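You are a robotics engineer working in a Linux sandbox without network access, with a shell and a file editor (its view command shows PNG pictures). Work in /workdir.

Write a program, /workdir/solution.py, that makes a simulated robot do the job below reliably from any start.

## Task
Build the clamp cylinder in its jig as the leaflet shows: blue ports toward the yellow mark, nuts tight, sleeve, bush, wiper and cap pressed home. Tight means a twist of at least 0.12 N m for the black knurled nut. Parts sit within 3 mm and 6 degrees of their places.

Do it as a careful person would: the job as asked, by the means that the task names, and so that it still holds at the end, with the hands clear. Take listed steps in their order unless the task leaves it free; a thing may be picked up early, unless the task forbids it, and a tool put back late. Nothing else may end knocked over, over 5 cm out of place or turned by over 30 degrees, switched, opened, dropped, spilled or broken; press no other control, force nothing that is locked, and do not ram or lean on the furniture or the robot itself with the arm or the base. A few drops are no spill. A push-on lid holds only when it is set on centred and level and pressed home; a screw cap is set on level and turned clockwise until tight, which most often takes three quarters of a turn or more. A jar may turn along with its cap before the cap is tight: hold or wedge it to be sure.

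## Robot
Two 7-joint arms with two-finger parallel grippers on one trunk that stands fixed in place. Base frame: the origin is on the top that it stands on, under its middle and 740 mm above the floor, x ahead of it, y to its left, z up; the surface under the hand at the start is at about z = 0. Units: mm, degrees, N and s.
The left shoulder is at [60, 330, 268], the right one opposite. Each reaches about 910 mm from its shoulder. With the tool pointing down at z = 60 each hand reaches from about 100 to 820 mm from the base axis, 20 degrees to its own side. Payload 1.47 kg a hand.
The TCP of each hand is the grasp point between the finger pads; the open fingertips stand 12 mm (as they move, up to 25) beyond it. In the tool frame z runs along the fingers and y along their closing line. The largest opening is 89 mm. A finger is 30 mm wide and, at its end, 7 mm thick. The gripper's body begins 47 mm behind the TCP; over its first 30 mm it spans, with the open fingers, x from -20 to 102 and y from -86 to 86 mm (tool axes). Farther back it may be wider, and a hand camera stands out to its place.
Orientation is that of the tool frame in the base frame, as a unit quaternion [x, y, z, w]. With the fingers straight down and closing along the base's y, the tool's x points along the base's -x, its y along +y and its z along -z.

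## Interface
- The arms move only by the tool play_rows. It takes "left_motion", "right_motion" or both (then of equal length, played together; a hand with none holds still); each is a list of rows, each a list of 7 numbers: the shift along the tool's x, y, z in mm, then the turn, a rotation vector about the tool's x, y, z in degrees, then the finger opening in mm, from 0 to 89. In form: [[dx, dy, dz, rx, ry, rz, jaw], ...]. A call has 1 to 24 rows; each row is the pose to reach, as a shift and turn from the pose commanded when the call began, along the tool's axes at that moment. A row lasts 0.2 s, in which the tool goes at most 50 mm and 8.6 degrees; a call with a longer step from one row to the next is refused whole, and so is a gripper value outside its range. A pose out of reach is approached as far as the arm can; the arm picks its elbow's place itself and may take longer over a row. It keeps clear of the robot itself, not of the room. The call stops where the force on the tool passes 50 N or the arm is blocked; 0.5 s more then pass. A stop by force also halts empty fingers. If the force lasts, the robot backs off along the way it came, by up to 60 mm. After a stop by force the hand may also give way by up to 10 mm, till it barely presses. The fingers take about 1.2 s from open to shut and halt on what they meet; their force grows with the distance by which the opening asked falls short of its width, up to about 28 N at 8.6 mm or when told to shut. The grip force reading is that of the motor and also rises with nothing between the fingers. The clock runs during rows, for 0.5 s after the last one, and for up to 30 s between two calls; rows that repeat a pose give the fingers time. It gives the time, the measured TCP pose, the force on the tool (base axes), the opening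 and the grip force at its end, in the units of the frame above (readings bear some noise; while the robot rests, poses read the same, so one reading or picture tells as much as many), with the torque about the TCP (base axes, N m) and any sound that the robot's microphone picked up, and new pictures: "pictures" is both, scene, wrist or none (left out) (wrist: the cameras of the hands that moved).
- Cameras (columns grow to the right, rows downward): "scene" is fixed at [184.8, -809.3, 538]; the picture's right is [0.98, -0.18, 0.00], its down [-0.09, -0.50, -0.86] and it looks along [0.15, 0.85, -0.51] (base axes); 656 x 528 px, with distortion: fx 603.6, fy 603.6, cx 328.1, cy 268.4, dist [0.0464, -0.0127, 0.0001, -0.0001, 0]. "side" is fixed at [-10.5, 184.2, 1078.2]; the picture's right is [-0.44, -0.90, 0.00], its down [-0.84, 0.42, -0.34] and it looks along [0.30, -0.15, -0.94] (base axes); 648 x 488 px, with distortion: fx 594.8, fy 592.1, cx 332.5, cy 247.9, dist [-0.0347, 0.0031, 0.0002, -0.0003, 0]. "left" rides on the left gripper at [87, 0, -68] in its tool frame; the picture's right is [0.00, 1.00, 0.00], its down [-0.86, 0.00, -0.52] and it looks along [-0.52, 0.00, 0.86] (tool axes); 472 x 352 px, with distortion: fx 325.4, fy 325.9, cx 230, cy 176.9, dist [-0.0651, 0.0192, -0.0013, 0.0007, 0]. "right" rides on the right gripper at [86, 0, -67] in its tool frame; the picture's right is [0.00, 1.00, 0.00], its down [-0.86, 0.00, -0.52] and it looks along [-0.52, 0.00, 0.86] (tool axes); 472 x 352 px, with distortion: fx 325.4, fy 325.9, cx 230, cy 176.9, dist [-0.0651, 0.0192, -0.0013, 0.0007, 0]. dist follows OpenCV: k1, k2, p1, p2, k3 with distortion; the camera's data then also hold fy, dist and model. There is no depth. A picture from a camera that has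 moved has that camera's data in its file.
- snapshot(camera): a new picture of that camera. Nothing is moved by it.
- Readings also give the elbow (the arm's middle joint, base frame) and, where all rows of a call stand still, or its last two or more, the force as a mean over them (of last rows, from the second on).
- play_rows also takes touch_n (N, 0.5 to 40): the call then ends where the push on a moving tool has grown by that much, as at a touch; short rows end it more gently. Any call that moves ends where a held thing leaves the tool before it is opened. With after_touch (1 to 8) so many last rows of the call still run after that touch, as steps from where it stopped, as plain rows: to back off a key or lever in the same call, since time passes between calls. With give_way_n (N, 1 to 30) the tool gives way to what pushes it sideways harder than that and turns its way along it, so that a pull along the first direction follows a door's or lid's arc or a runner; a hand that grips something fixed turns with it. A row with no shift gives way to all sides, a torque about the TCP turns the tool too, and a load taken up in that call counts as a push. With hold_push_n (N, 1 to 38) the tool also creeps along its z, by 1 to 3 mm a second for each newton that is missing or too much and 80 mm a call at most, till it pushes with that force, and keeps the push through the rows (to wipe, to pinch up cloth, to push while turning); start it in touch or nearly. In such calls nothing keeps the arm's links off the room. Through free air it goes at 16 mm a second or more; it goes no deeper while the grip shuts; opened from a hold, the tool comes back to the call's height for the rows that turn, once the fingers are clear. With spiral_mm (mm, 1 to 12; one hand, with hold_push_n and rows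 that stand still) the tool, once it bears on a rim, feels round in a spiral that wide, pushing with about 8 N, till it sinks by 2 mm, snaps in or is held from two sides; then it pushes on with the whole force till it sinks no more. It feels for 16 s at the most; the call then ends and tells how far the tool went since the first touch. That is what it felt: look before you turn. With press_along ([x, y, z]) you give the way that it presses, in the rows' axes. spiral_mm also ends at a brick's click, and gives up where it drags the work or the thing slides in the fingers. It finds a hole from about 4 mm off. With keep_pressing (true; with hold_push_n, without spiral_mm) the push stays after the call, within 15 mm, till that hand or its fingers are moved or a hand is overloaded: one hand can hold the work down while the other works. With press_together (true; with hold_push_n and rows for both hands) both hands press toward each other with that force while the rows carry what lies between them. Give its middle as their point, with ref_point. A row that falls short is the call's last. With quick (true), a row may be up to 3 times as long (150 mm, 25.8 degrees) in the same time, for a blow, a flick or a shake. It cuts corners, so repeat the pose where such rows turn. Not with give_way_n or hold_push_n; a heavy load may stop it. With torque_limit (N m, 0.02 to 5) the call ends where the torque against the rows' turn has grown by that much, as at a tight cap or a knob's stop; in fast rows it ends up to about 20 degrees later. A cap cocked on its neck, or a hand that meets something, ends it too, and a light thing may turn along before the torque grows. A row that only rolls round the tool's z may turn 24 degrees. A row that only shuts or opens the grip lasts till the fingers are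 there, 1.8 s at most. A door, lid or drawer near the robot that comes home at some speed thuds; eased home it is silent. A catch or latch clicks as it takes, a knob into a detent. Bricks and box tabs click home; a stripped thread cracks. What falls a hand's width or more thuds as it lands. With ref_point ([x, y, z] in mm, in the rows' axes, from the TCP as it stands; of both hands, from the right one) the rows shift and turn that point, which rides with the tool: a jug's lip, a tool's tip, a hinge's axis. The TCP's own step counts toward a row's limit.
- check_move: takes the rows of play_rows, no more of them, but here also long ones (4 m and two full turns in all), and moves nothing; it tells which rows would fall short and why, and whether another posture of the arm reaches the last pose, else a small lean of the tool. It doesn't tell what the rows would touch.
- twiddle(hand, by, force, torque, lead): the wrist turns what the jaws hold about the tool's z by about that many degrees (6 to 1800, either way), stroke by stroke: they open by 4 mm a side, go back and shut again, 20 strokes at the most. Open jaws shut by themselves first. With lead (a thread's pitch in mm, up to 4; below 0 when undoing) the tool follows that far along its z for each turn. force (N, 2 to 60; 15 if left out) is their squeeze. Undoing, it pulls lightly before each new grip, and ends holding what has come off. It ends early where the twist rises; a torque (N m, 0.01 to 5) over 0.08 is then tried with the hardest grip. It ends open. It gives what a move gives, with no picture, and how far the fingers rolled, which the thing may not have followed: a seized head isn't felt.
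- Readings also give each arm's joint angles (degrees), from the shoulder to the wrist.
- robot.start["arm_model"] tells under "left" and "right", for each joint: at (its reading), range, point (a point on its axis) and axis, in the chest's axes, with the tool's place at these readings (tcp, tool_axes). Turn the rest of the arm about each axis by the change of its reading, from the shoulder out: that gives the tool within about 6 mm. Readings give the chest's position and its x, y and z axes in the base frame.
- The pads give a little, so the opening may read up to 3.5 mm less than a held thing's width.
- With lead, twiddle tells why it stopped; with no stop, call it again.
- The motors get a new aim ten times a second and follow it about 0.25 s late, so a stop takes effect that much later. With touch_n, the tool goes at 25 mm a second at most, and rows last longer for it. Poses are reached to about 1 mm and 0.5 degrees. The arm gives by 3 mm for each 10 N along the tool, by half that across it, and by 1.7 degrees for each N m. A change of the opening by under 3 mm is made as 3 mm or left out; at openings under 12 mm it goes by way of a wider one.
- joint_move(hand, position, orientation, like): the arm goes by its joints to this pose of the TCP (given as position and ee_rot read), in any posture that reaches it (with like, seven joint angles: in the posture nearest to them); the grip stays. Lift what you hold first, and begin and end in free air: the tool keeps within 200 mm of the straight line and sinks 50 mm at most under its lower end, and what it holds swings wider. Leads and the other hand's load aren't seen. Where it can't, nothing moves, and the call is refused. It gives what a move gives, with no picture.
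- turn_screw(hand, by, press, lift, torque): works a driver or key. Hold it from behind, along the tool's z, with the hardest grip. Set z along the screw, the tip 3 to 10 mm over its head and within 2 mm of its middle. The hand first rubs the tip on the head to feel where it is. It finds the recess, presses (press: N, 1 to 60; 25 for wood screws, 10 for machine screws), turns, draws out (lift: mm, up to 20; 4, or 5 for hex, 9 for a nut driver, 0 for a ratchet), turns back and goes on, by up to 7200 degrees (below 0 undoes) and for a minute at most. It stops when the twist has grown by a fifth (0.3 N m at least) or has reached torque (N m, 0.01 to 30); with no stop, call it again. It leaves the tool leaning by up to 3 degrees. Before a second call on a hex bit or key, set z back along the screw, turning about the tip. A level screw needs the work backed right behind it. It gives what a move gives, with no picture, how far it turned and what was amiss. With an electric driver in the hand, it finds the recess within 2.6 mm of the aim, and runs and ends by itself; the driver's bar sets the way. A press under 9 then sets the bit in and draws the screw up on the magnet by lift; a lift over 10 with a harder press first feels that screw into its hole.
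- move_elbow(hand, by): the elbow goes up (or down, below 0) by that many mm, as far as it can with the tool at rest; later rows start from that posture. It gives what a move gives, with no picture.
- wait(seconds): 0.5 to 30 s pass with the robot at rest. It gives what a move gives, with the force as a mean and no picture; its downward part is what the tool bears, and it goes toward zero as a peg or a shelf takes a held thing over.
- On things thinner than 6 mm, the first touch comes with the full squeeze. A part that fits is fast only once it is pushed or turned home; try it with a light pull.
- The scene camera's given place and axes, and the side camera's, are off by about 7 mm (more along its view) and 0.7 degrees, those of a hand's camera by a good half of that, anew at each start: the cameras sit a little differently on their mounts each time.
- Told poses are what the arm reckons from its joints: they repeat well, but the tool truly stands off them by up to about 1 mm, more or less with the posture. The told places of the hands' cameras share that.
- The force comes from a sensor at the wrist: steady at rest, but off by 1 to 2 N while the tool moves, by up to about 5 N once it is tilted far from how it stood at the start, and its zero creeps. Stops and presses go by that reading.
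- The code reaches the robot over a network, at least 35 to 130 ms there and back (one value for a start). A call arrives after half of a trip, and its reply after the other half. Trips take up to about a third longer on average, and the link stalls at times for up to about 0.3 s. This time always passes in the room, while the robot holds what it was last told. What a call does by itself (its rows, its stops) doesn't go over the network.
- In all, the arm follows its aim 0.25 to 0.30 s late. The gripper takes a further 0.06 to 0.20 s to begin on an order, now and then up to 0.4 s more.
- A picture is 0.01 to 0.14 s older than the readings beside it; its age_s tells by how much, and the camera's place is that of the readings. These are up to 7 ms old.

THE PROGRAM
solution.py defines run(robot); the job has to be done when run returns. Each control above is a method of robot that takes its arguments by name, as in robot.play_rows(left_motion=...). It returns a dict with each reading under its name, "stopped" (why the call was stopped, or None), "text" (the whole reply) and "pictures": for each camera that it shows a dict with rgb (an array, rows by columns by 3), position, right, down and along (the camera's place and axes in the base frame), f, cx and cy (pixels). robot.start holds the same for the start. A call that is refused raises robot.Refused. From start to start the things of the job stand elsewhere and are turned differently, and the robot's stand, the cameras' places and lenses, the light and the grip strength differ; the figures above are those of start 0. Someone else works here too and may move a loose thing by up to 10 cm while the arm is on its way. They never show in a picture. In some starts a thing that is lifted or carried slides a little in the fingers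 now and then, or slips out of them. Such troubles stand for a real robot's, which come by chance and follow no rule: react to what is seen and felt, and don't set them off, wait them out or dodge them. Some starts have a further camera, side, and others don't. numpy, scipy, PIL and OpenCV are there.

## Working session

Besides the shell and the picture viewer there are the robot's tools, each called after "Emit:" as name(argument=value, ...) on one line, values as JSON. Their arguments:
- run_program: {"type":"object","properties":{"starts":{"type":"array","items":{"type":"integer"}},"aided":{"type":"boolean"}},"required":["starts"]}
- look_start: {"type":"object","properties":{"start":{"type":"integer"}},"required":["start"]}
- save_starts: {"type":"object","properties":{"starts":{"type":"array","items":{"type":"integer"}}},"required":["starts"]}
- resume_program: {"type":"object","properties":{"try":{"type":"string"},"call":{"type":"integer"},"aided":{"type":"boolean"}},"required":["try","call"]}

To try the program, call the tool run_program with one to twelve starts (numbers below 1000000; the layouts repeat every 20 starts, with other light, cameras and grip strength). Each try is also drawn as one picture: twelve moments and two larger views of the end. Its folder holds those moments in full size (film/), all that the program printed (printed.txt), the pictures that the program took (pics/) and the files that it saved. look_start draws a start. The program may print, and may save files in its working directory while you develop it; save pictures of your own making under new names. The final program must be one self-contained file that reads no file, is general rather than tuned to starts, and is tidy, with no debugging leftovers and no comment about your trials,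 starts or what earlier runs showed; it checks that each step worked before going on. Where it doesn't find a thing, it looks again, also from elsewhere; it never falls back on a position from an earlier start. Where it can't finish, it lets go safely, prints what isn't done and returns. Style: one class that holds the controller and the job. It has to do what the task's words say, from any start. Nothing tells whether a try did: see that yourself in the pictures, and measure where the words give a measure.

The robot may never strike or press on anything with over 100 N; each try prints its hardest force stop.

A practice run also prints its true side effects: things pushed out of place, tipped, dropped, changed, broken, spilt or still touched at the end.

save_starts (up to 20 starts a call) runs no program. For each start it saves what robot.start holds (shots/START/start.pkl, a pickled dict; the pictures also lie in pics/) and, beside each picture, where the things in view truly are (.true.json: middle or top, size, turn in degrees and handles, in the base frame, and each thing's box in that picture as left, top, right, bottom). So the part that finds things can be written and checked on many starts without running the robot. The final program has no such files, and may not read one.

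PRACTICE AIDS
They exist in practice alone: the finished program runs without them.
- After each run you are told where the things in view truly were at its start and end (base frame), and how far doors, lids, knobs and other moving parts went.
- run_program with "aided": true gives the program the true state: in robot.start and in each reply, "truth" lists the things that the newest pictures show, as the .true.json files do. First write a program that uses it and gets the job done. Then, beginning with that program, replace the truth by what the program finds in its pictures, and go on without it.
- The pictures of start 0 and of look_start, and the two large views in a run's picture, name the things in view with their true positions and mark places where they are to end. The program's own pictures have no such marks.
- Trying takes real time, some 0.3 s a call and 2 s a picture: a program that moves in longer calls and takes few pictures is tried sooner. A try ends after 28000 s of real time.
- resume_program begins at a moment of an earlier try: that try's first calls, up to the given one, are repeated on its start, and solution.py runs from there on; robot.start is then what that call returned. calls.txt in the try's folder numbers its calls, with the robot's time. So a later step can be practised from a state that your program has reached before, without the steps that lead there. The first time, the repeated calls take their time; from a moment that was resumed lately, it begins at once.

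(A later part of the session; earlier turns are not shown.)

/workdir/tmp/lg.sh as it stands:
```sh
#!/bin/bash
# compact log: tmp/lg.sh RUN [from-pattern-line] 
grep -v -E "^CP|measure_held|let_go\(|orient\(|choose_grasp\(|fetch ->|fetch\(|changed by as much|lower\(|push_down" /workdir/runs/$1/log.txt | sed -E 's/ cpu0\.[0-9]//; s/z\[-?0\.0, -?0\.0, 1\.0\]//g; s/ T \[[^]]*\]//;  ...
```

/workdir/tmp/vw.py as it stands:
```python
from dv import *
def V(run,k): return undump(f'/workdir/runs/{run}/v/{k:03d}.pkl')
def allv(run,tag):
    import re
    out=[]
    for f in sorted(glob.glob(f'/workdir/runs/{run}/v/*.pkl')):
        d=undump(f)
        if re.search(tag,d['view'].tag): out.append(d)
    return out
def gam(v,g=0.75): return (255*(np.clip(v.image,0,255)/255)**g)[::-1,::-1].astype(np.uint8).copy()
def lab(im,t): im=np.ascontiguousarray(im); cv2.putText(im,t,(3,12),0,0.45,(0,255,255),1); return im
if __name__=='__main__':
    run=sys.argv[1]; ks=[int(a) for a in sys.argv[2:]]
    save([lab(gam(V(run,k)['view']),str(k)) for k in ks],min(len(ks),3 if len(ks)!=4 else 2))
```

View /workdir/runs/042_start13/film.png

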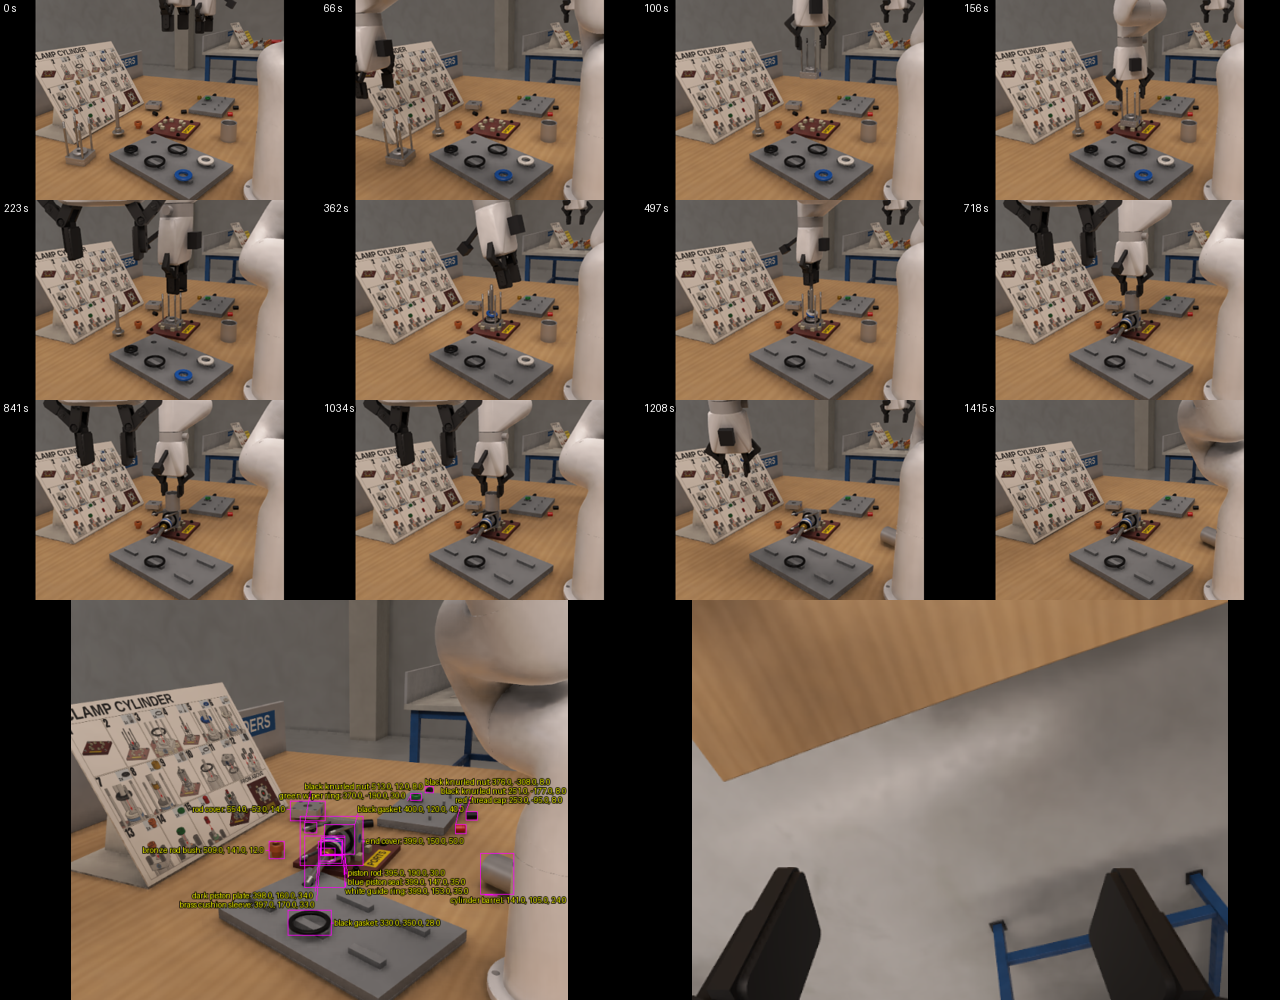

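```bash
cd /workdir; tmp/lg.sh 042_start13 | sed -n 150,290p | grep -v "^look_at\|^inspect"
```

```text
insert -> True
install(white ring) t352
move_aside(white ring@[219.6 296.9 28.9] ) t352
choose_grasp -> grasp(left yaw165 lean-30 aside13 d5.5 o51 c3.4) cpu3.1
pick(white ring@[219.6 296.9 28.9] , grasp(left yaw165 lean-30 aside13 d5.5 o51 c3.4)) t352
look 46 left blue se[-0.8, 0.7, 54.0]t17
measure True white ring@[220.7 295.9 29. ] m0.84 n64 err [ 1.7 -0.1 0. ]
look 47 left blue se[-0.8, 0.7, 54.0]t17
measure True white ring@[221.7 294.9 29.2] m0.85 n99 err [ 2.7 -1.1 0.2]
feel->True to [219.9 295.4 51.9] t 373.1 [219.7 295.4 52.1] e [-0.2 -0. 0.2] F [0.0, -0.2, -0.1] w 50.8 
look 48 left blue se[-0.8, 0.7, 54.0]t17
pick -> True
put_aside(False, True) t377
feel->True to [174. -8.2 29.5] t 384.7 [173.9 -8.2 29.5] e [-0.1 -0. -0. ] F [-0.4, -0.1, 0.1] w 38.8 
let_go -> white ring@[174.9 -10.1 6.5] 
move_aside -> True cpu3.4
choose_grasp -> grasp(left yaw105 lean0 aside0 d-0.5 o51 c1.1) cpu1.2
pick(white ring@[174.9 -10.1 1.5] , grasp(left yaw105 lean0 aside0 d-0.5 o51 c1.1)) t388
look 49 left blue se[-0.8, 0.7, 54.0]t17
measure True white ring@[174.9 -8.2 2.7] m0.51 n74 err [ 0.9 -0.2 -0.3]
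look 50 left blue se[-0.8, 0.7, 54.0]t17
measure True white ring@[174.3 -6.7 1.8] m0.54 n91 err [ 0.3 1.3 -1.2]
feel->False to [174.3 -6.7 21.1] t 400.1 [174.1 -6.8 23.6] e [-0.1 -0.2 1. ] F [-0.9, 0.5, 2.7] w 50.8 
pick -> False
choose_grasp -> grasp(right yaw255 lean0 aside0 d-0.2 o51 c1.0)
pick(white ring@[174.3 -6.7 1.8] , grasp(right yaw255 lean0 aside0 d-0.2 o51 c1.0)) t404
look 51 right blue se[-0.8, 0.7, 54.0]t17
measure False white ring@[174.3 -6.7 1.8] m0.00 n74 err [ -9.7 -62.7 -1.2]
lose_sight_of(white ring@[174.3 -6.7 1.8] ) t415
search([174.3 -6.7 1.8], fn) t415
look 52 right blue se[-0.8, 0.7, 54.0]t17
add_parts([view52], [ -85.7 -266.7], [434.3 253.3]) t422
pick -> False
choose_grasp -> grasp(right yaw255 lean0 aside0 d-5.4 o51 c2.0) cpu1.1
pick(white ring@[182.7 58. -3.4] , grasp(right yaw255 lean0 aside0 d-5.4 o51 c2.0)) t422
look 53 right blue se[-0.8, 0.7, 54.0]t17
measure True white ring@[183.8 56.9 0.9] m0.69 n73 err [-0.2 0.9 -2.1]
look 54 right blue se[-0.8, 0.7, 54.0]t17
measure True white ring@[183.8 57.5 2.7] m0.55 n91 err [-0.2 1.5 -0.3]
feel->True to [183.8 57.5 26.8] t 432.9 [184. 57.9 26.3] e [ 0.2 0.4 -0.5] F [-0.2, 0.2, -0.1] w 50.8 
STOPPED 435.7 play_rows stopped in row 1 (right hand): the held thing left the tool; the commanded pose is now the measured 
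pick -> False
choose_grasp -> grasp(left yaw75 lean0 aside0 d0.7 o51 c1.2) cpu1.2
pick(white ring@[183.8 57.5 2.7] , grasp(left yaw75 lean0 aside0 d0.7 o51 c1.2)) t438
look 55 left blue se[-0.8, 0.7, 54.0]t17
measure True white ring@[184.5 56.5 3.2] m0.90 n75 err [ 0.5 -0.5 0.2]
look 56 left blue se[-0.8, 0.7, 54.0]t17
measure True white ring@[184.4 55.6 3.7] m0.94 n94 err [ 0.4 -1.4 0.7]
feel->False to [184.4 55.6 21.7] t 455.6 [184.5 55.1 23.5] e [-0.1 -0.7 0.8] F [-0.1, 0.4, 3.0] w 51.1 
look 57 left blue se[-0.8, 0.7, 54.0]t17
pick -> True
insert(white ring) t460
look 58 left blue se[-0.8, 0.7, 54.0]t17 white r[-0.8, 0.7, 178.0]t0
HELD white ring m0.35 fit [ 2.1 -0.1 -0.5] pitch -6.3 true [-0.9 -0.7 1.8] 0
feel->True to [402.3 100. 110.4] t 471.0 [402.7 99.7 110.7] e [ 0.4 -0.3 0.3] F [0.1, -0.3, 0.3] w 37.6 
lower -> 0.27
let_go -> white ring@[401.4 99.7 89.3] 
look 59 left white r[-2.8, 0.7, 60.0]t17
insert -> True
install(piston plate) t475
choose_grasp -> grasp(left yaw180 lean0 aside0 d5.5 o50 c0.0) cpu2.2
pick(piston plate@[416.8 323.8 29.8] , grasp(left yaw180 lean0 aside0 d5.5 o50 c0.0)) t475
look 60 left white r[-2.8, 0.7, 60.0]t17
measure True piston plate@[416.9 323.3 29. ] m0.88 n75 err [ 0.9 0.3 -0. ]
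look 61 left white r[-2.8, 0.7, 60.0]t17
measure True piston plate@[416.5 323.5 28.5] m0.71 n95 err [ 0.5 0.5 -0.5]
feel->True to [416.5 323.5 47.4] t 486.1 [416.3 323.1 46.8] e [-0.2 -0.4 -0.6] F [-0.3, 0.1, 0.2] w 49.6 
look 62 left white r[-2.8, 0.7, 60.0]t17
pick -> True
insert(piston plate) t490
look 63 left white r[-2.8, 0.7, 60.0]t17 piston [1.2, -0.3, 179.0]t0
HELD piston plate m0.87 fit [-0.5 -0.2 -0.6] pitch 2.5 true [ 0.4 -0.1 -0.2] 0
feel->True to [400.8 100.1 110.4] t 501.6 [401. 99.9 110.8] e [ 0.2 -0.2 0.4] F [-0.2, 0.0, -0.3] w 36.9 
lower -> 0.44
let_go -> piston plate@[401.2 99.9 91.4] 
look 64 left piston [0.2, 0.7, 59.0]t0
insert -> True
install(sleeve) t507
choose_grasp -> grasp(right yaw180 lean0 aside0 d5.0 o32 c0.0)
pick(sleeve@[ 429.9 -253.1 7.4] , grasp(right yaw180 lean0 aside0 d5.0 o32 c0.0)) t507
look 65 right piston [0.2, 0.7, 59.0]t0
measure True sleeve@[ 429.3 -252.8 7.3] m0.75 n72 err [0.3 0.2 0.3]
look 66 right piston [0.2, 0.7, 59.0]t0
measure True sleeve@[ 429.2 -252.7 7.5] m0.63 n93 err [0.2 0.3 0.5]
feel->True to [ 429.2 -252.7 27.8] t 521.7 [ 429.5 -252.3 27.8] e [ 0.3 0.4 -0. ] F [-0.3, 0.2, -0.4] w 32.0 
look 67 right piston [0.2, 0.7, 59.0]t0
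pick -> True
insert(sleeve) t525
look 68 right piston [0.2, 0.7, 59.0]t0 sleeve[0.2, -0.3, 183.0]t0
HELD sleeve m0.86 fit [-1.8 0. 2. ] pitch 2.3 true [0. 0.1 0.7] 0
feel->True to [400.7 100.7 117.8] t 536.9 [400.7 101. 117.8] e [0. 0.3 0. ] F [0.0, 0.5, -0.6] w 20.0 
lower -> 0.04
let_go -> sleeve@[400.7 100.8 97.5] 
look 69 right sleeve[0.2, 0.7, 71.0]t0
insert -> True
press_home(sleeve, 0) t541
station([[[399.1 98.6 105.6],arr,13.50],[[402.6 98.6 105.6],arr,13.50],[[402.6 102. 105.6],arr,13.50],[[399.1 102. 105.6],arr,13.50]]) t541
station -> {position=[398.9 102.2 105.6] opening=13.50 cost=0.08 hand=right}
look 70 right sleeve[0.2, 0.7, 71.0]t0
feel->True to [398.9 102.2 111.6] t 550.3 [399.1 102.2 111.7] e [ 0.2 -0. 0.1] F [-0.6, 0.7, 0.4] w 13.2 
feel->False to [398.9 102.2 101.6] t 552.9 [399.4 102.5 107.1] e [0.2 0.2 0.9] F [-0.9, 0.2, 2.3] w 13.2 
HEARD 559.7 snap
install(barrel) t562
choose_grasp -> grasp(right yaw255 lean0 aside0 d5.0 o59 c0.0) cpu2.3
pick(barrel@[212. 102.1 28.2] , grasp(right yaw255 lean0 aside0 d5.0 o59 c0.0)) t562
look 71 right 
measure True barrel@[212.8 102.8 28.2] m0.66 n174 err [0.8 0.8 0.2]
look 72 right 
measure True barrel@[212.5 103.2 29.1] m0.62 n219 err [0.5 1.2 1.1]
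feel->True to [212.5 103.2 70.4] t 574.2 [212.7 103.1 70.5] e [ 0.2 -0.1 0.1] F [-0.3, 0.2, -0.2] w 58.9 
look 73 right 
pick -> True
insert(barrel) t578
LOST 579.2 play_rows stopped in row 4 (right hand): the held thing left the tool; the commanded pose is now the measured one barrel [212.7 103.3 230.1] 38.0 snap
find_lost() t579
search([212.7 103.3 230.1], fn) t579
look 74 right 
add_parts([view74], [ -47.3 -156.7], [472.7 363.3]) t586
choose_grasp -> grasp(right yaw255 lean0 aside0 d5.0 o59 c0.0) cpu2.6
pick(barrel@[228.1 96.5 28.1] , grasp(right yaw255 lean0 aside0 d5.0 o59 c0.0)) t586
look 75 right 
measure True barrel@[228.6 97. 28.3] m0.63 n173 err [0.6 1. 0.3]
look 76 right 
measure True barrel@[228.4 97.1 28. ] m0.58 n217 err [0.4 1.1 0. ]
feel->True to [228.4 97.1 69.4] t 598.4 [228.7 96.9 69. ] e [ 0.3 -0.2 -0.4] F [-0.4, 0.3, -1.1] w 58.9 
look 77 right 
pick -> True
insert(barrel) t602
look 78 right barrel[-0.8, -1.3, 204.0]t0
```

```bash
cd /workdir; ls runs/042_start13/film; sed -n '/^5[0-9][0-9]\|^ *5[0-9][0-9]/p' runs/042_start13/calls.txt | head -0; grep -n "" runs/042_start13/calls.txt | awk '$0 ~ / 5[4-7][0-9]\.[0-9]/' | cut -c1-200 | head -50; cd tmp; python3 vw.py 042_start13 69 70 71 74 75 78
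```

```text
00_0s.png
01_66s.png
02_100s.png
03_156s.png
04_223s.png
05_362s.png
06_497s.png
07_718s.png
08_841s.png
09_1034s.png
10_1208s.png
11_1415s.png
395:395 540.0 s play_rows
396:396 541.3 s play_rows
397:397 541.4 s snapshot
398:398 543.0 s joint_move
399:399 544.1 s play_rows
400:400 545.4 s play_rows
401:401 545.5 s snapshot
402:402 550.3 s play_rows
403:403 552.0 s play_rows
404:404 552.9 s play_rows
405:405 555.2 s play_rows
406:406 557.4 s play_rows
407:407 559.7 s play_rows
408:408 561.9 s play_rows
409:409 565.6 s play_rows
410:410 567.5 s joint_move
411:411 568.6 s play_rows
412:412 568.7 s snapshot
413:413 570.0 s play_rows
414:414 570.1 s snapshot
415:415 571.0 s play_rows
416:416 572.1 s play_rows
417:417 574.2 s play_rows
418:418 575.6 s play_rows
419:419 576.5 s play_rows
420:420 576.7 s snapshot
421:421 577.8 s play_rows
422:422 579.2 s play_rows
```

View /workdir/tmp/a.png

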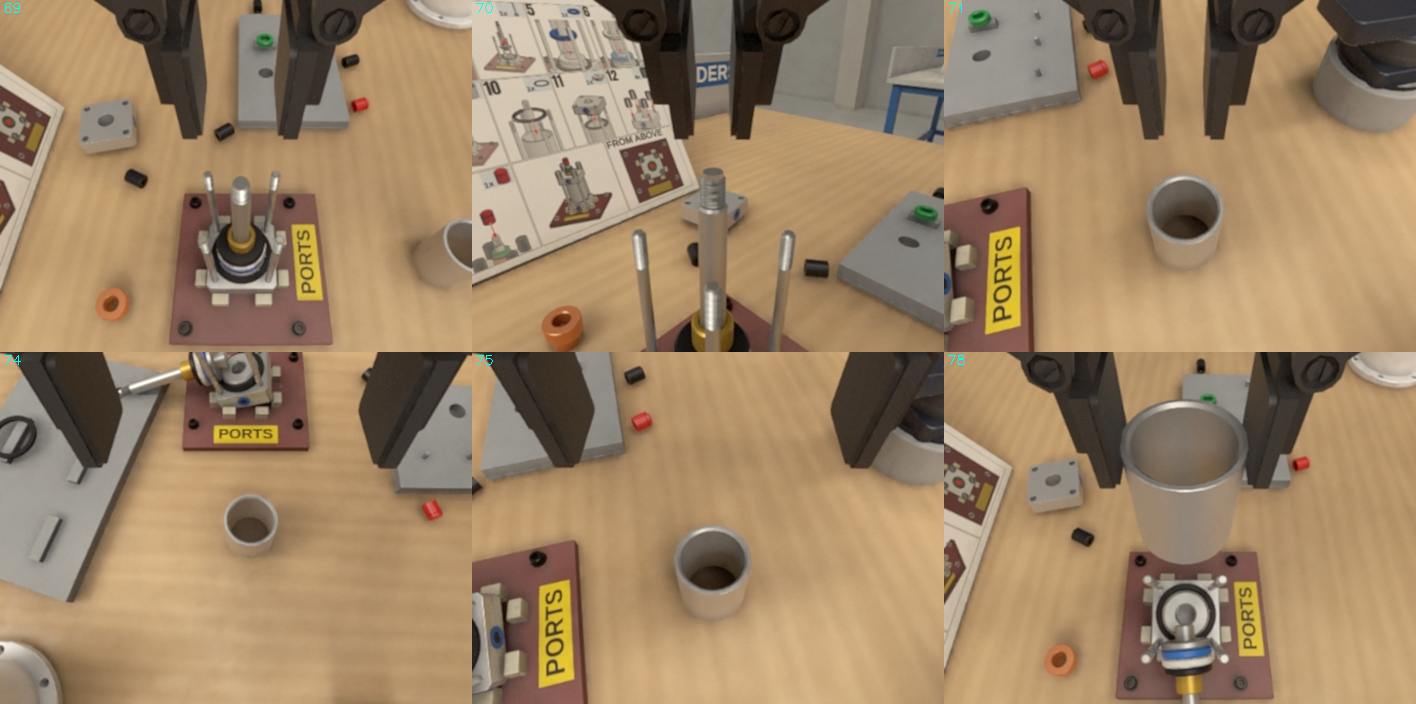

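```bash
cd /workdir; tmp/lg.sh 042_start2 | grep -v "^look_at\|^inspect\|^measure True" | sed -n 1,175p | cut -c1-150
```

```text
take_stock() t0
survey() t0
survey -> [view0,view1,view2,view3] cpu4.3
add_parts([view0,view1,view2,view3]) t40
look 15 right 
REFUSED joint_move it found no way there; nothing moved
REFUSED joint_move it found no way there; nothing moved
come_down FAILED right [-60.4 106.2 158.1]
REFUSED joint_move it found no way there; nothing moved
come_down FAILED right [-63.1 89.8 159.2]
come_down FAILED left [-63.1 89.8 159.2]
REFUSED joint_move it found no way there; nothing moved
come_down FAILED left [-71.3 92. 158.1]
look 16 left 
measure False piston rod@[-48.7 85.9 13. ] z[-0.04, 1.0, -0.07] m0.24 n172 err [99. 99. 99.]
search([ 400.2 -100.2 0. ], fn) t80
look 17 left 
add_parts([view17], [ 140.2 -360.2], [660.2 159.8]) t86
look 18 left 
add_parts([view17,view18], [ 140.2 -360.2], [660.2 159.8]) t90
look 19 left 
add_parts([view17,view18,view19], [ 80.2 -360.2], [600.2 159.8]) t92
look 20 left 
add_parts([view17,view18,view19,view20], [ 270.2 -360.3], [790.2 159.7]) t95
clear_jig() t95
move_aside(cap@[ 393.5 -108.7 18.6] ) t95
choose_grasp -> grasp(right yaw225 lean0 aside-6 d5.0 o28 c0.4) cpu3.3
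pick(cap@[ 393.5 -108.7 18.6] , grasp(right yaw225 lean0 aside-6 d5.0 o28 c0.4)) t95
look 21 right 
look 22 right 
feel->True to [ 397.6 -104.3 40.1] t 115.5 [ 397.7 -104.1 40. ] e [ 0.1 0.2 -0.1] F [-0.1, -0.2, -0.2] w 28.1 
look 23 right 
pick -> True
put_aside(False, True) t119
feel->True to [510.3 33.1 28.8] t 126.4 [510.4 33.6 30.1] e [0.1 0.5 1.3] F [-0.4, -0.3, 2.5] w 15.9 
let_go -> cap@[505. 30.5 8.9] 
move_aside -> True cpu3.6
install(end cover) t129
choose_grasp -> grasp(left yaw62 lean0 aside0 d14.0 o80 c0.0) cpu1.1
pick(end cover@[243.7 -0.9 58.5] , grasp(left yaw62 lean0 aside0 d14.0 o80 c0.0)) t129
look 24 left 
look 25 left 
feel->True to [244.1 -2. 100.5] t 145.2 [244.8 -1.8 100. ] e [ 0.7 0.2 -0.5] F [0.3, -0.2, 0.4] w 79.9 
look 26 left 
pick -> True
insert(end cover) t149
look 27 left end cov[-0.2, 0.2, 102.0]t0
HELD end cover m0.63 fit [ 0.2 -0.2 1. ] pitch -1.7 true [-0.3 -0.3 0.6] 0
feel->False to [ 399.6 -100.6 107.9] t 159.9 [ 400. -100.7 110.3] e [ 0. -0.2 1.1] F [1.2, 0.4, -0.4] w 67.5 
lower -> 2.36
let_go -> end cover@[ 400.4 -100.4 68.9] 
look 28 left end cov[-0.2, 0.2, 69.0]t0
insert -> True
install(gasket) t164
choose_grasp -> grasp(left yaw165 lean0 aside0 d7.5 o64 c0.0) cpu3.6
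pick(gasket@[409.7 158.8 28.9] , grasp(left yaw165 lean0 aside0 d7.5 o64 c0.0)) t164
look 29 left end cov[-0.2, 0.2, 69.0]t0
look 30 left end cov[-0.2, 0.2, 69.0]t0
feel->True to [409.7 158.2 45.4] t 177.4 [409.7 158.3 45.2] e [ 0. 0.1 -0.2] F [0.2, -0.1, 0.4] w 64.0 
look 31 left end cov[-0.2, 0.2, 69.0]t0
pick -> True
insert(gasket) t181
look 32 left end cov[-0.2, 0.2, 69.0]t0 gasket[-0.2, 0.2, 151.0]t0
HELD gasket m0.75 fit [-2.7 0.1 2.6] pitch 4.5 true [-0.4 0.2 0.9] 0
feel->True to [ 400. -100.6 83.6] t 192.5 [ 400. -100. 83.3] e [ 0. 0.6 -0.3] F [0.4, -0.1, 0.5] w 36.7 
lower -> -0.29
let_go -> gasket@[400. -99.8 65.7] 
look 33 left gasket[2.8, -0.8, 37.0]t11
insert -> True
install(piston rod) t197
choose_grasp -> grasp(left yaw172 lean0 aside0 d7.0 o24 c0.4)
pick(piston rod@[619.1 102.4 12.9] z[0.98, -0.14, -0.12], grasp(left yaw172 lean0 aside0 d7.0 o24 c0.4)) t197
look 34 left gasket[2.8, -0.8, 37.0]t11
look 35 left gasket[2.8, -0.8, 37.0]t11
feel->True to [648.9 97. 26.8] t 208.2 [649.2 96.6 27.6] e [ 0.3 -0.4 0.8] F [0.2, -0.4, 0.4] w 23.5 
look 36 left gasket[2.8, -0.8, 37.0]t11
pick -> True
insert(piston rod) t212
look 37 left piston [-0.2, 0.2, 215.0]t0 gasket[2.8, -0.8, 37.0]t11
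HELD piston rod m0.70 fit [-1.8 0.3 -0.9] pitch -1.6 true [2.8 0.7 0.2] 0
feel->False to [413.1 -87.2 119.9] t 230.1 [413. -87. 122.] e [0.2 0.1 0.8] F [-2.4, -3.8, 4.6] w 11.6 
lower -> 2.09
let_go -> piston rod@[ 399.6 -100.2 90.7] z[0.01, 0.0, 1.0]
look 38 left piston [5.8, 3.2, 92.0]t7
insert -> True
install(blue seal) t240
choose_grasp -> grasp(right yaw195 lean0 aside0 d5.5 o51 c0.0) cpu3.3
pick(blue seal@[327.2 250.5 30.1] , grasp(right yaw195 lean0 aside0 d5.5 o51 c0.0)) t240
look 39 right piston [5.8, 3.2, 92.0]t7
look 40 right piston [5.8, 3.2, 92.0]t7
feel->True to [328.5 250.9 48.6] t 258.0 [328.5 251.1 48.8] e [0. 0.2 0.2] F [0.1, -0.2, -0.3] w 51.3 
look 41 right piston [5.8, 3.2, 92.0]t7
pick -> True
insert(blue seal) t262
look 42 right piston [5.8, 3.2, 92.0]t7 blue se[-1.2, -0.8, 178.0]t1
HELD blue seal m0.56 fit [-2.2 0.1 1.7] pitch 0.9 true [-1. 0.3 0.8] 1
feel->True to [ 400.3 -100. 111.7] t 273.4 [ 400.1 -100.1 111.7] e [-0.2 -0.1 -0. ] F [-0.8, -0.6, 0.3] w 37.3 
lower -> -0.04
let_go -> blue seal@[ 400.1 -100.2 93. ] 
look 43 right 
insert -> True
install(white ring) t278
choose_grasp -> grasp(right yaw195 lean0 aside0 d5.5 o51 c0.0) cpu4.4
pick(white ring@[319.7 166.8 29.2] , grasp(right yaw195 lean0 aside0 d5.5 o51 c0.0)) t278
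look 44 right 
look 45 right 
feel->True to [321.1 167.2 48.3] t 292.4 [320.8 167.6 48.6] e [-0.3 0.4 0.3] F [0.1, 0.0, -0.2] w 51.3 
look 46 right 
pick -> True
insert(white ring) t296
look 47 right white r[-1.2, 0.2, 178.0]t0
HELD white ring m0.39 fit [ 1.7 0. -0.3] pitch -4.8 true [-1. -0.3 0.1] 0
feel->True to [ 400.3 -100. 110.3] t 306.6 [ 400.4 -100. 109.9] e [ 0.1 0. -0.4] F [0.1, -0.4, -0.1] w 38.1 
lower -> -0.44
let_go -> white ring@[ 400.4 -100. 90.6] 
look 48 right white r[0.8, 0.2, 55.0]t25
insert -> True
install(piston plate) t311
choose_grasp -> grasp(left yaw165 lean0 aside0 d5.5 o50 c0.0) cpu3.0
pick(piston plate@[506.9 234.7 29.6] , grasp(left yaw165 lean0 aside0 d5.5 o50 c0.0)) t311
look 49 left white r[0.8, 0.2, 55.0]t25
look 50 left white r[0.8, 0.2, 55.0]t25
feel->True to [506.6 233.7 47.1] t 328.9 [506.4 233.4 47.1] e [-0.2 -0.3 -0. ] F [0.4, -0.4, 0.5] w 50.0 
look 51 left white r[0.8, 0.2, 55.0]t25
pick -> True
insert(piston plate) t332
look 52 left white r[0.8, 0.2, 55.0]t25 piston [-0.2, -0.8, 180.0]t0
HELD piston plate m0.60 fit [ 0.8 -0.1 -2.3] pitch 1.0 true [ 0.4 0.2 -1.6] 0
feel->True to [ 400. -100.4 112. ] t 342.5 [ 399.8 -100.4 112.3] e [-0.2 0. 0.3] F [0.4, -0.3, 0.3] w 37.3 
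lower -> 0.25
let_go -> piston plate@[ 399.8 -100.4 93.3] 
look 53 left piston [-1.2, 0.2, 59.0]t0
insert -> True
install(sleeve) t347
choose_grasp -> grasp(right yaw225 lean-30 aside10 d2.7 o32 c2.9) cpu1.5
pick(sleeve@[ 217.7 -253.7 6.9] , grasp(right yaw225 lean-30 aside10 d2.7 o32 c2.9)) t347
look 54 right piston [-1.2, 0.2, 59.0]t0
look 55 right piston [-1.2, 0.2, 59.0]t0
feel->True to [ 219.1 -252.6 30.7] t 366.5 [ 219.2 -252.3 30.4] e [ 0.1 0.3 -0.3] F [0.3, 0.0, -0.1] w 32.1 
look 56 right piston [-1.2, 0.2, 59.0]t0
pick -> True
insert(sleeve) t370
look 57 right piston [-1.2, 0.2, 59.0]t0 sleeve[0.8, 1.2, 183.0]t0
HELD sleeve m0.89 fit [-1.4 -0.1 0.1] pitch -0.6 true [ 0.4 -0.3 -0.5] 0
feel->True to [402.8 -98.6 145.7] t 380.9 [402.5 -99.1 145.6] e [-0.3 -0.5 -0.1] F [-0.2, -0.1, -0.2] w 20.0 
lower -> -0.10
let_go -> sleeve@[ 400. -100.6 121.4] 
look 58 right sleeve[-0.2, -0.8, 71.0]t0
insert -> True
press_home(sleeve, 0) t390
station([[[ 398.5 -101.9 105.6],arr,13.50],[[ 401.9 -101.9 105.6],arr,13.50],[[401.9 -98.5 105.6],arr,13.50],[[398.5 -98.5 105.6],arr,13.50]]) t390
station -> {position=[402.1 -98.3 105.6] opening=13.50 cost=0.00 hand=right}
look 59 right sleeve[-0.2, -0.8, 71.0]t0
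feel->True to [402.1 -98.3 111.6] t 399.1 [402.3 -97.9 111.4] e [ 0.2 0.4 -0.2] F [0.4, 0.1, 0.0] w 13.5 
feel->False to [402.1 -98.3 101.6] t 401.6 [402.6 -97.5 106.6] e [0.2 0.2 0.8] F [-0.3, 0.0, 2.6] w 13.5 
HEARD 408.4 snap
install(barrel) t410
choose_grasp -> grasp(right yaw195 lean0 aside0 d5.0 o59 c0.0) cpu3.6
pick(barrel@[ 370.5 -210.9 28.2] , grasp(right yaw195 lean0 aside0 d5.0 o59 c0.0)) t410
look 60 right sleeve[-1.2, 0.2, 70.0]t0
look 61 right sleeve[-1.2, 0.2, 70.0]t0
feel->True to [ 371.5 -210.5 70.3] t 424.0 [ 371.6 -210.6 69.7] e [ 0.1 -0.1 -0.6] F [0.0, -0.1, 0.0] w 58.3 
look 62 right sleeve[-1.2, 0.2, 70.0]t0
pick -> True
insert(barrel) t428
look 63 right barrel[-1.2, 0.2, 202.0]t0 sleeve[-1.2, 0.2, 70.0]t0
HELD barrel m0.51 fit [ 0. -0.4 0.3] pitch -0.1 true [-1.1 0.4 1.7] 0
feel->True to [ 400.5 -100. 111.1] t 441.1 [400.5 -99.4 111.9] e [0. 0.6 0.8] F [0.1, -0.4, -1.0] w 46.7 
lower -> 0.80
let_go -> barrel@[400.4 -99.4 70.8] 
look 64 right barrel[-0.2, -0.8, 62.0]t0
insert -> True
install(gasket) t446
choose_grasp -> grasp(left yaw165 lean0 aside0 d7.5 o64 c0.0) cpu1.2
pick(gasket@[417.2 242.4 28.9] , grasp(left yaw165 lean0 aside0 d7.5 o64 c0.0)) t446
```

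```bash
cd /workdir; for s in 0 9 10; do echo == $s; tmp/lg.sh 042_start$s | grep -A1 "^inspect(" | grep "^look [0-9]" | cut -c1-120; tmp/lg.sh 042_start$s | grep "LOST\|REFUSED\|FAILED\|HEARD\|measure False\|pick -> False\|insert -> False\|move_aside(" | cut -c1-140; done; tmp/lg.sh 042_start0 | tail -22
```

```text
== 0
look 19 right end cov[0.0, 0.0, 69.0]t0
look 69 left gasket[0.0, -4.0, 37.0]t12
look 96 left blue se[-2.0, -1.0, 54.0]t24
look 116 right white r[-3.0, -1.0, 60.0]t24
look 121 left piston [-1.0, 0.0, 64.0]t9
move_aside(piston rod@[587.9 384.5 13.5] z[0.97, -0.19, -0.13]) t266
measure False piston rod@[587.9 384.5 13.5] z[0.97, -0.19, -0.13] m0.27 n164 err [-1.1 0.5 0.5]
pick -> False
move_aside(piston rod@[579.8 383.8 13. ] z[0.96, -0.18, -0.2]) t277
measure False piston rod@[579.8 383.8 13. ] z[0.96, -0.18, -0.2] m0.25 n192 err [-9.2 -0.2 0. ]
pick -> False
move_aside(piston rod@[580.1 383.5 13.1] z[0.96, -0.18, -0.23]) t291
measure False piston rod@[579.7 383.8 12.8] z[0.95, -0.16, -0.27] m0.27 n141 err [-9.3 -0.2 -0.2]
pick -> False
move_aside(piston rod@[579.7 383.7 12.9] z[0.96, -0.19, -0.2]) t304
measure False piston rod@[576.4 384.4 13. ] z[0.96, -0.18, -0.21] m0.29 n116 err [-12.6 0.4 -0. ]
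pick -> False
move_aside(piston rod@[579.9 383.5 12.9] z[0.97, -0.19, -0.17]) t319
HEARD 482.4 thud
HEARD 516.1 thud
pick -> False
move_aside(sleeve@[ 270.3 -330.5 3.3] z[1.0, -0.07, -0.02]) t606
== 9
look 24 left end cov[-0.5, 0.4, 69.0]t0
look 29 left gasket[-0.5, -0.6, 32.0]t0
look 34 left piston [-0.5, 1.4, 91.0]t0
look 39 left blue se[-0.5, -0.6, 54.0]t26
look 44 left white r[-0.5, -1.6, 61.0]t26
look 49 left piston [-0.5, 1.4, 70.0]t11
look 60 left barrel[-0.5, 0.4, 62.0]t0
look 65 left gasket[0.5, -0.6, 92.0]t0 gasket[-0.5, 0.4, 32.0]t0
look 70 left rod cov[0.5, 0.4, 99.0]t0
look 111 left bush[-0.5, 0.4, 113.0]t0 nut[-22.5, -21.6, 122.0]t0 nut[21.5, -21.6, 122.0]t0 nut[21.5, 22.4, 122.0]t0
look 117 left bush[-0.5, 0.4, 111.0]t0 wiper[-0.5, 0.4, 128.0]t0 nut[-22.5, -21.6, 122.0]t0 nut[21.5, -21.6, 122.0]t0 nu
look 123 right bush[-0.5, 0.4, 111.0]t0 wiper[-0.5, 0.4, 127.0]t0 cap[-0.5, 0.4, 151.0]t0 nut[-22.5, -21.6, 122.0]t0 nut
move_aside(nut@[343.7 82.5 18.2] z[0.24, 0.97, 0.02]) t63
REFUSED joint_move it found no way there; nothing moved
HEARD 359.0 snap
REFUSED joint_move it found no way there; nothing moved
insert -> False
HEARD 1335.0 snap
HEARD 1384.9 snap
HEARD 1417.2 snap
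== 10
look 22 right end cov[-0.1, 0.0, 69.0]t0
look 27 left gasket[-0.1, 4.0, 37.0]t12
look 32 right piston [-0.1, 1.0, 91.0]t0
look 37 left blue se[-0.1, -1.0, 54.0]t23
look 42 left white r[-0.1, -2.0, 60.0]t22
look 47 left piston [-0.1, 0.0, 59.0]t0
look 52 right sleeve[-0.1, 0.0, 71.0]t0
look 58 right barrel[-0.1, 0.0, 62.0]t0
look 63 left gasket[-0.1, 0.0, 92.0]t0 gasket[-1.1, 0.0, 32.0]t0
look 68 right rod cov[-0.1, 0.0, 99.0]t0
look 121 left bush[-0.1, 0.0, 113.0]t0 nut[21.9, 22.0, 122.0]t0 nut[21.9, -22.0, 122.0]t0 nut[-22.1, 22.0, 122.0]t0
look 127 right bush[-0.1, 0.0, 111.0]t0 wiper[-0.1, 0.0, 128.0]t0 nut[21.9, 22.0, 122.0]t0 nut[21.9, -22.0, 122.0]t0 nut
move_aside(nut@[ 448.3 -150.5 7.7] z[0.53, 0.85, 0.01]) t38
HEARD 330.1 snap
insert -> False
insert -> False
insert -> False
insert -> False
REFUSED joint_move it found no way there; nothing moved
HEARD 1419.2 snap
HEARD 1468.2 snap
HEARD 1497.2 snap
Traceback (most recent call last):
File "solution.py", line 2012, in guarded
try: f(); print('DONE t',b.state['time'])
~^^
File "solution.py", line 1894, in build
self.install(step)
~~~~~~~~~~~~^^^^^^
File "solution.py", line 1991, in g
try: r=f(s,*a,**k)
~^^^^^^^^^^
File "solution.py", line 1982, in install
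s.cp(step.name); return super().install(step)
~~~~~~~~~~~~~~~^^^^^^
File "solution.py", line 1877, in install
~~~~~~~~~~^^^^^^
File "solution.py", line 1991, in g
try: r=f(s,*a,**k)
~^^^^^^^^^^
File "solution.py", line 1696, in fetch
raise Unfinished(f"no way was found to take hold of the {step.name}")
<run_path>.Unfinished: no way was found to take hold of the sleeve
```

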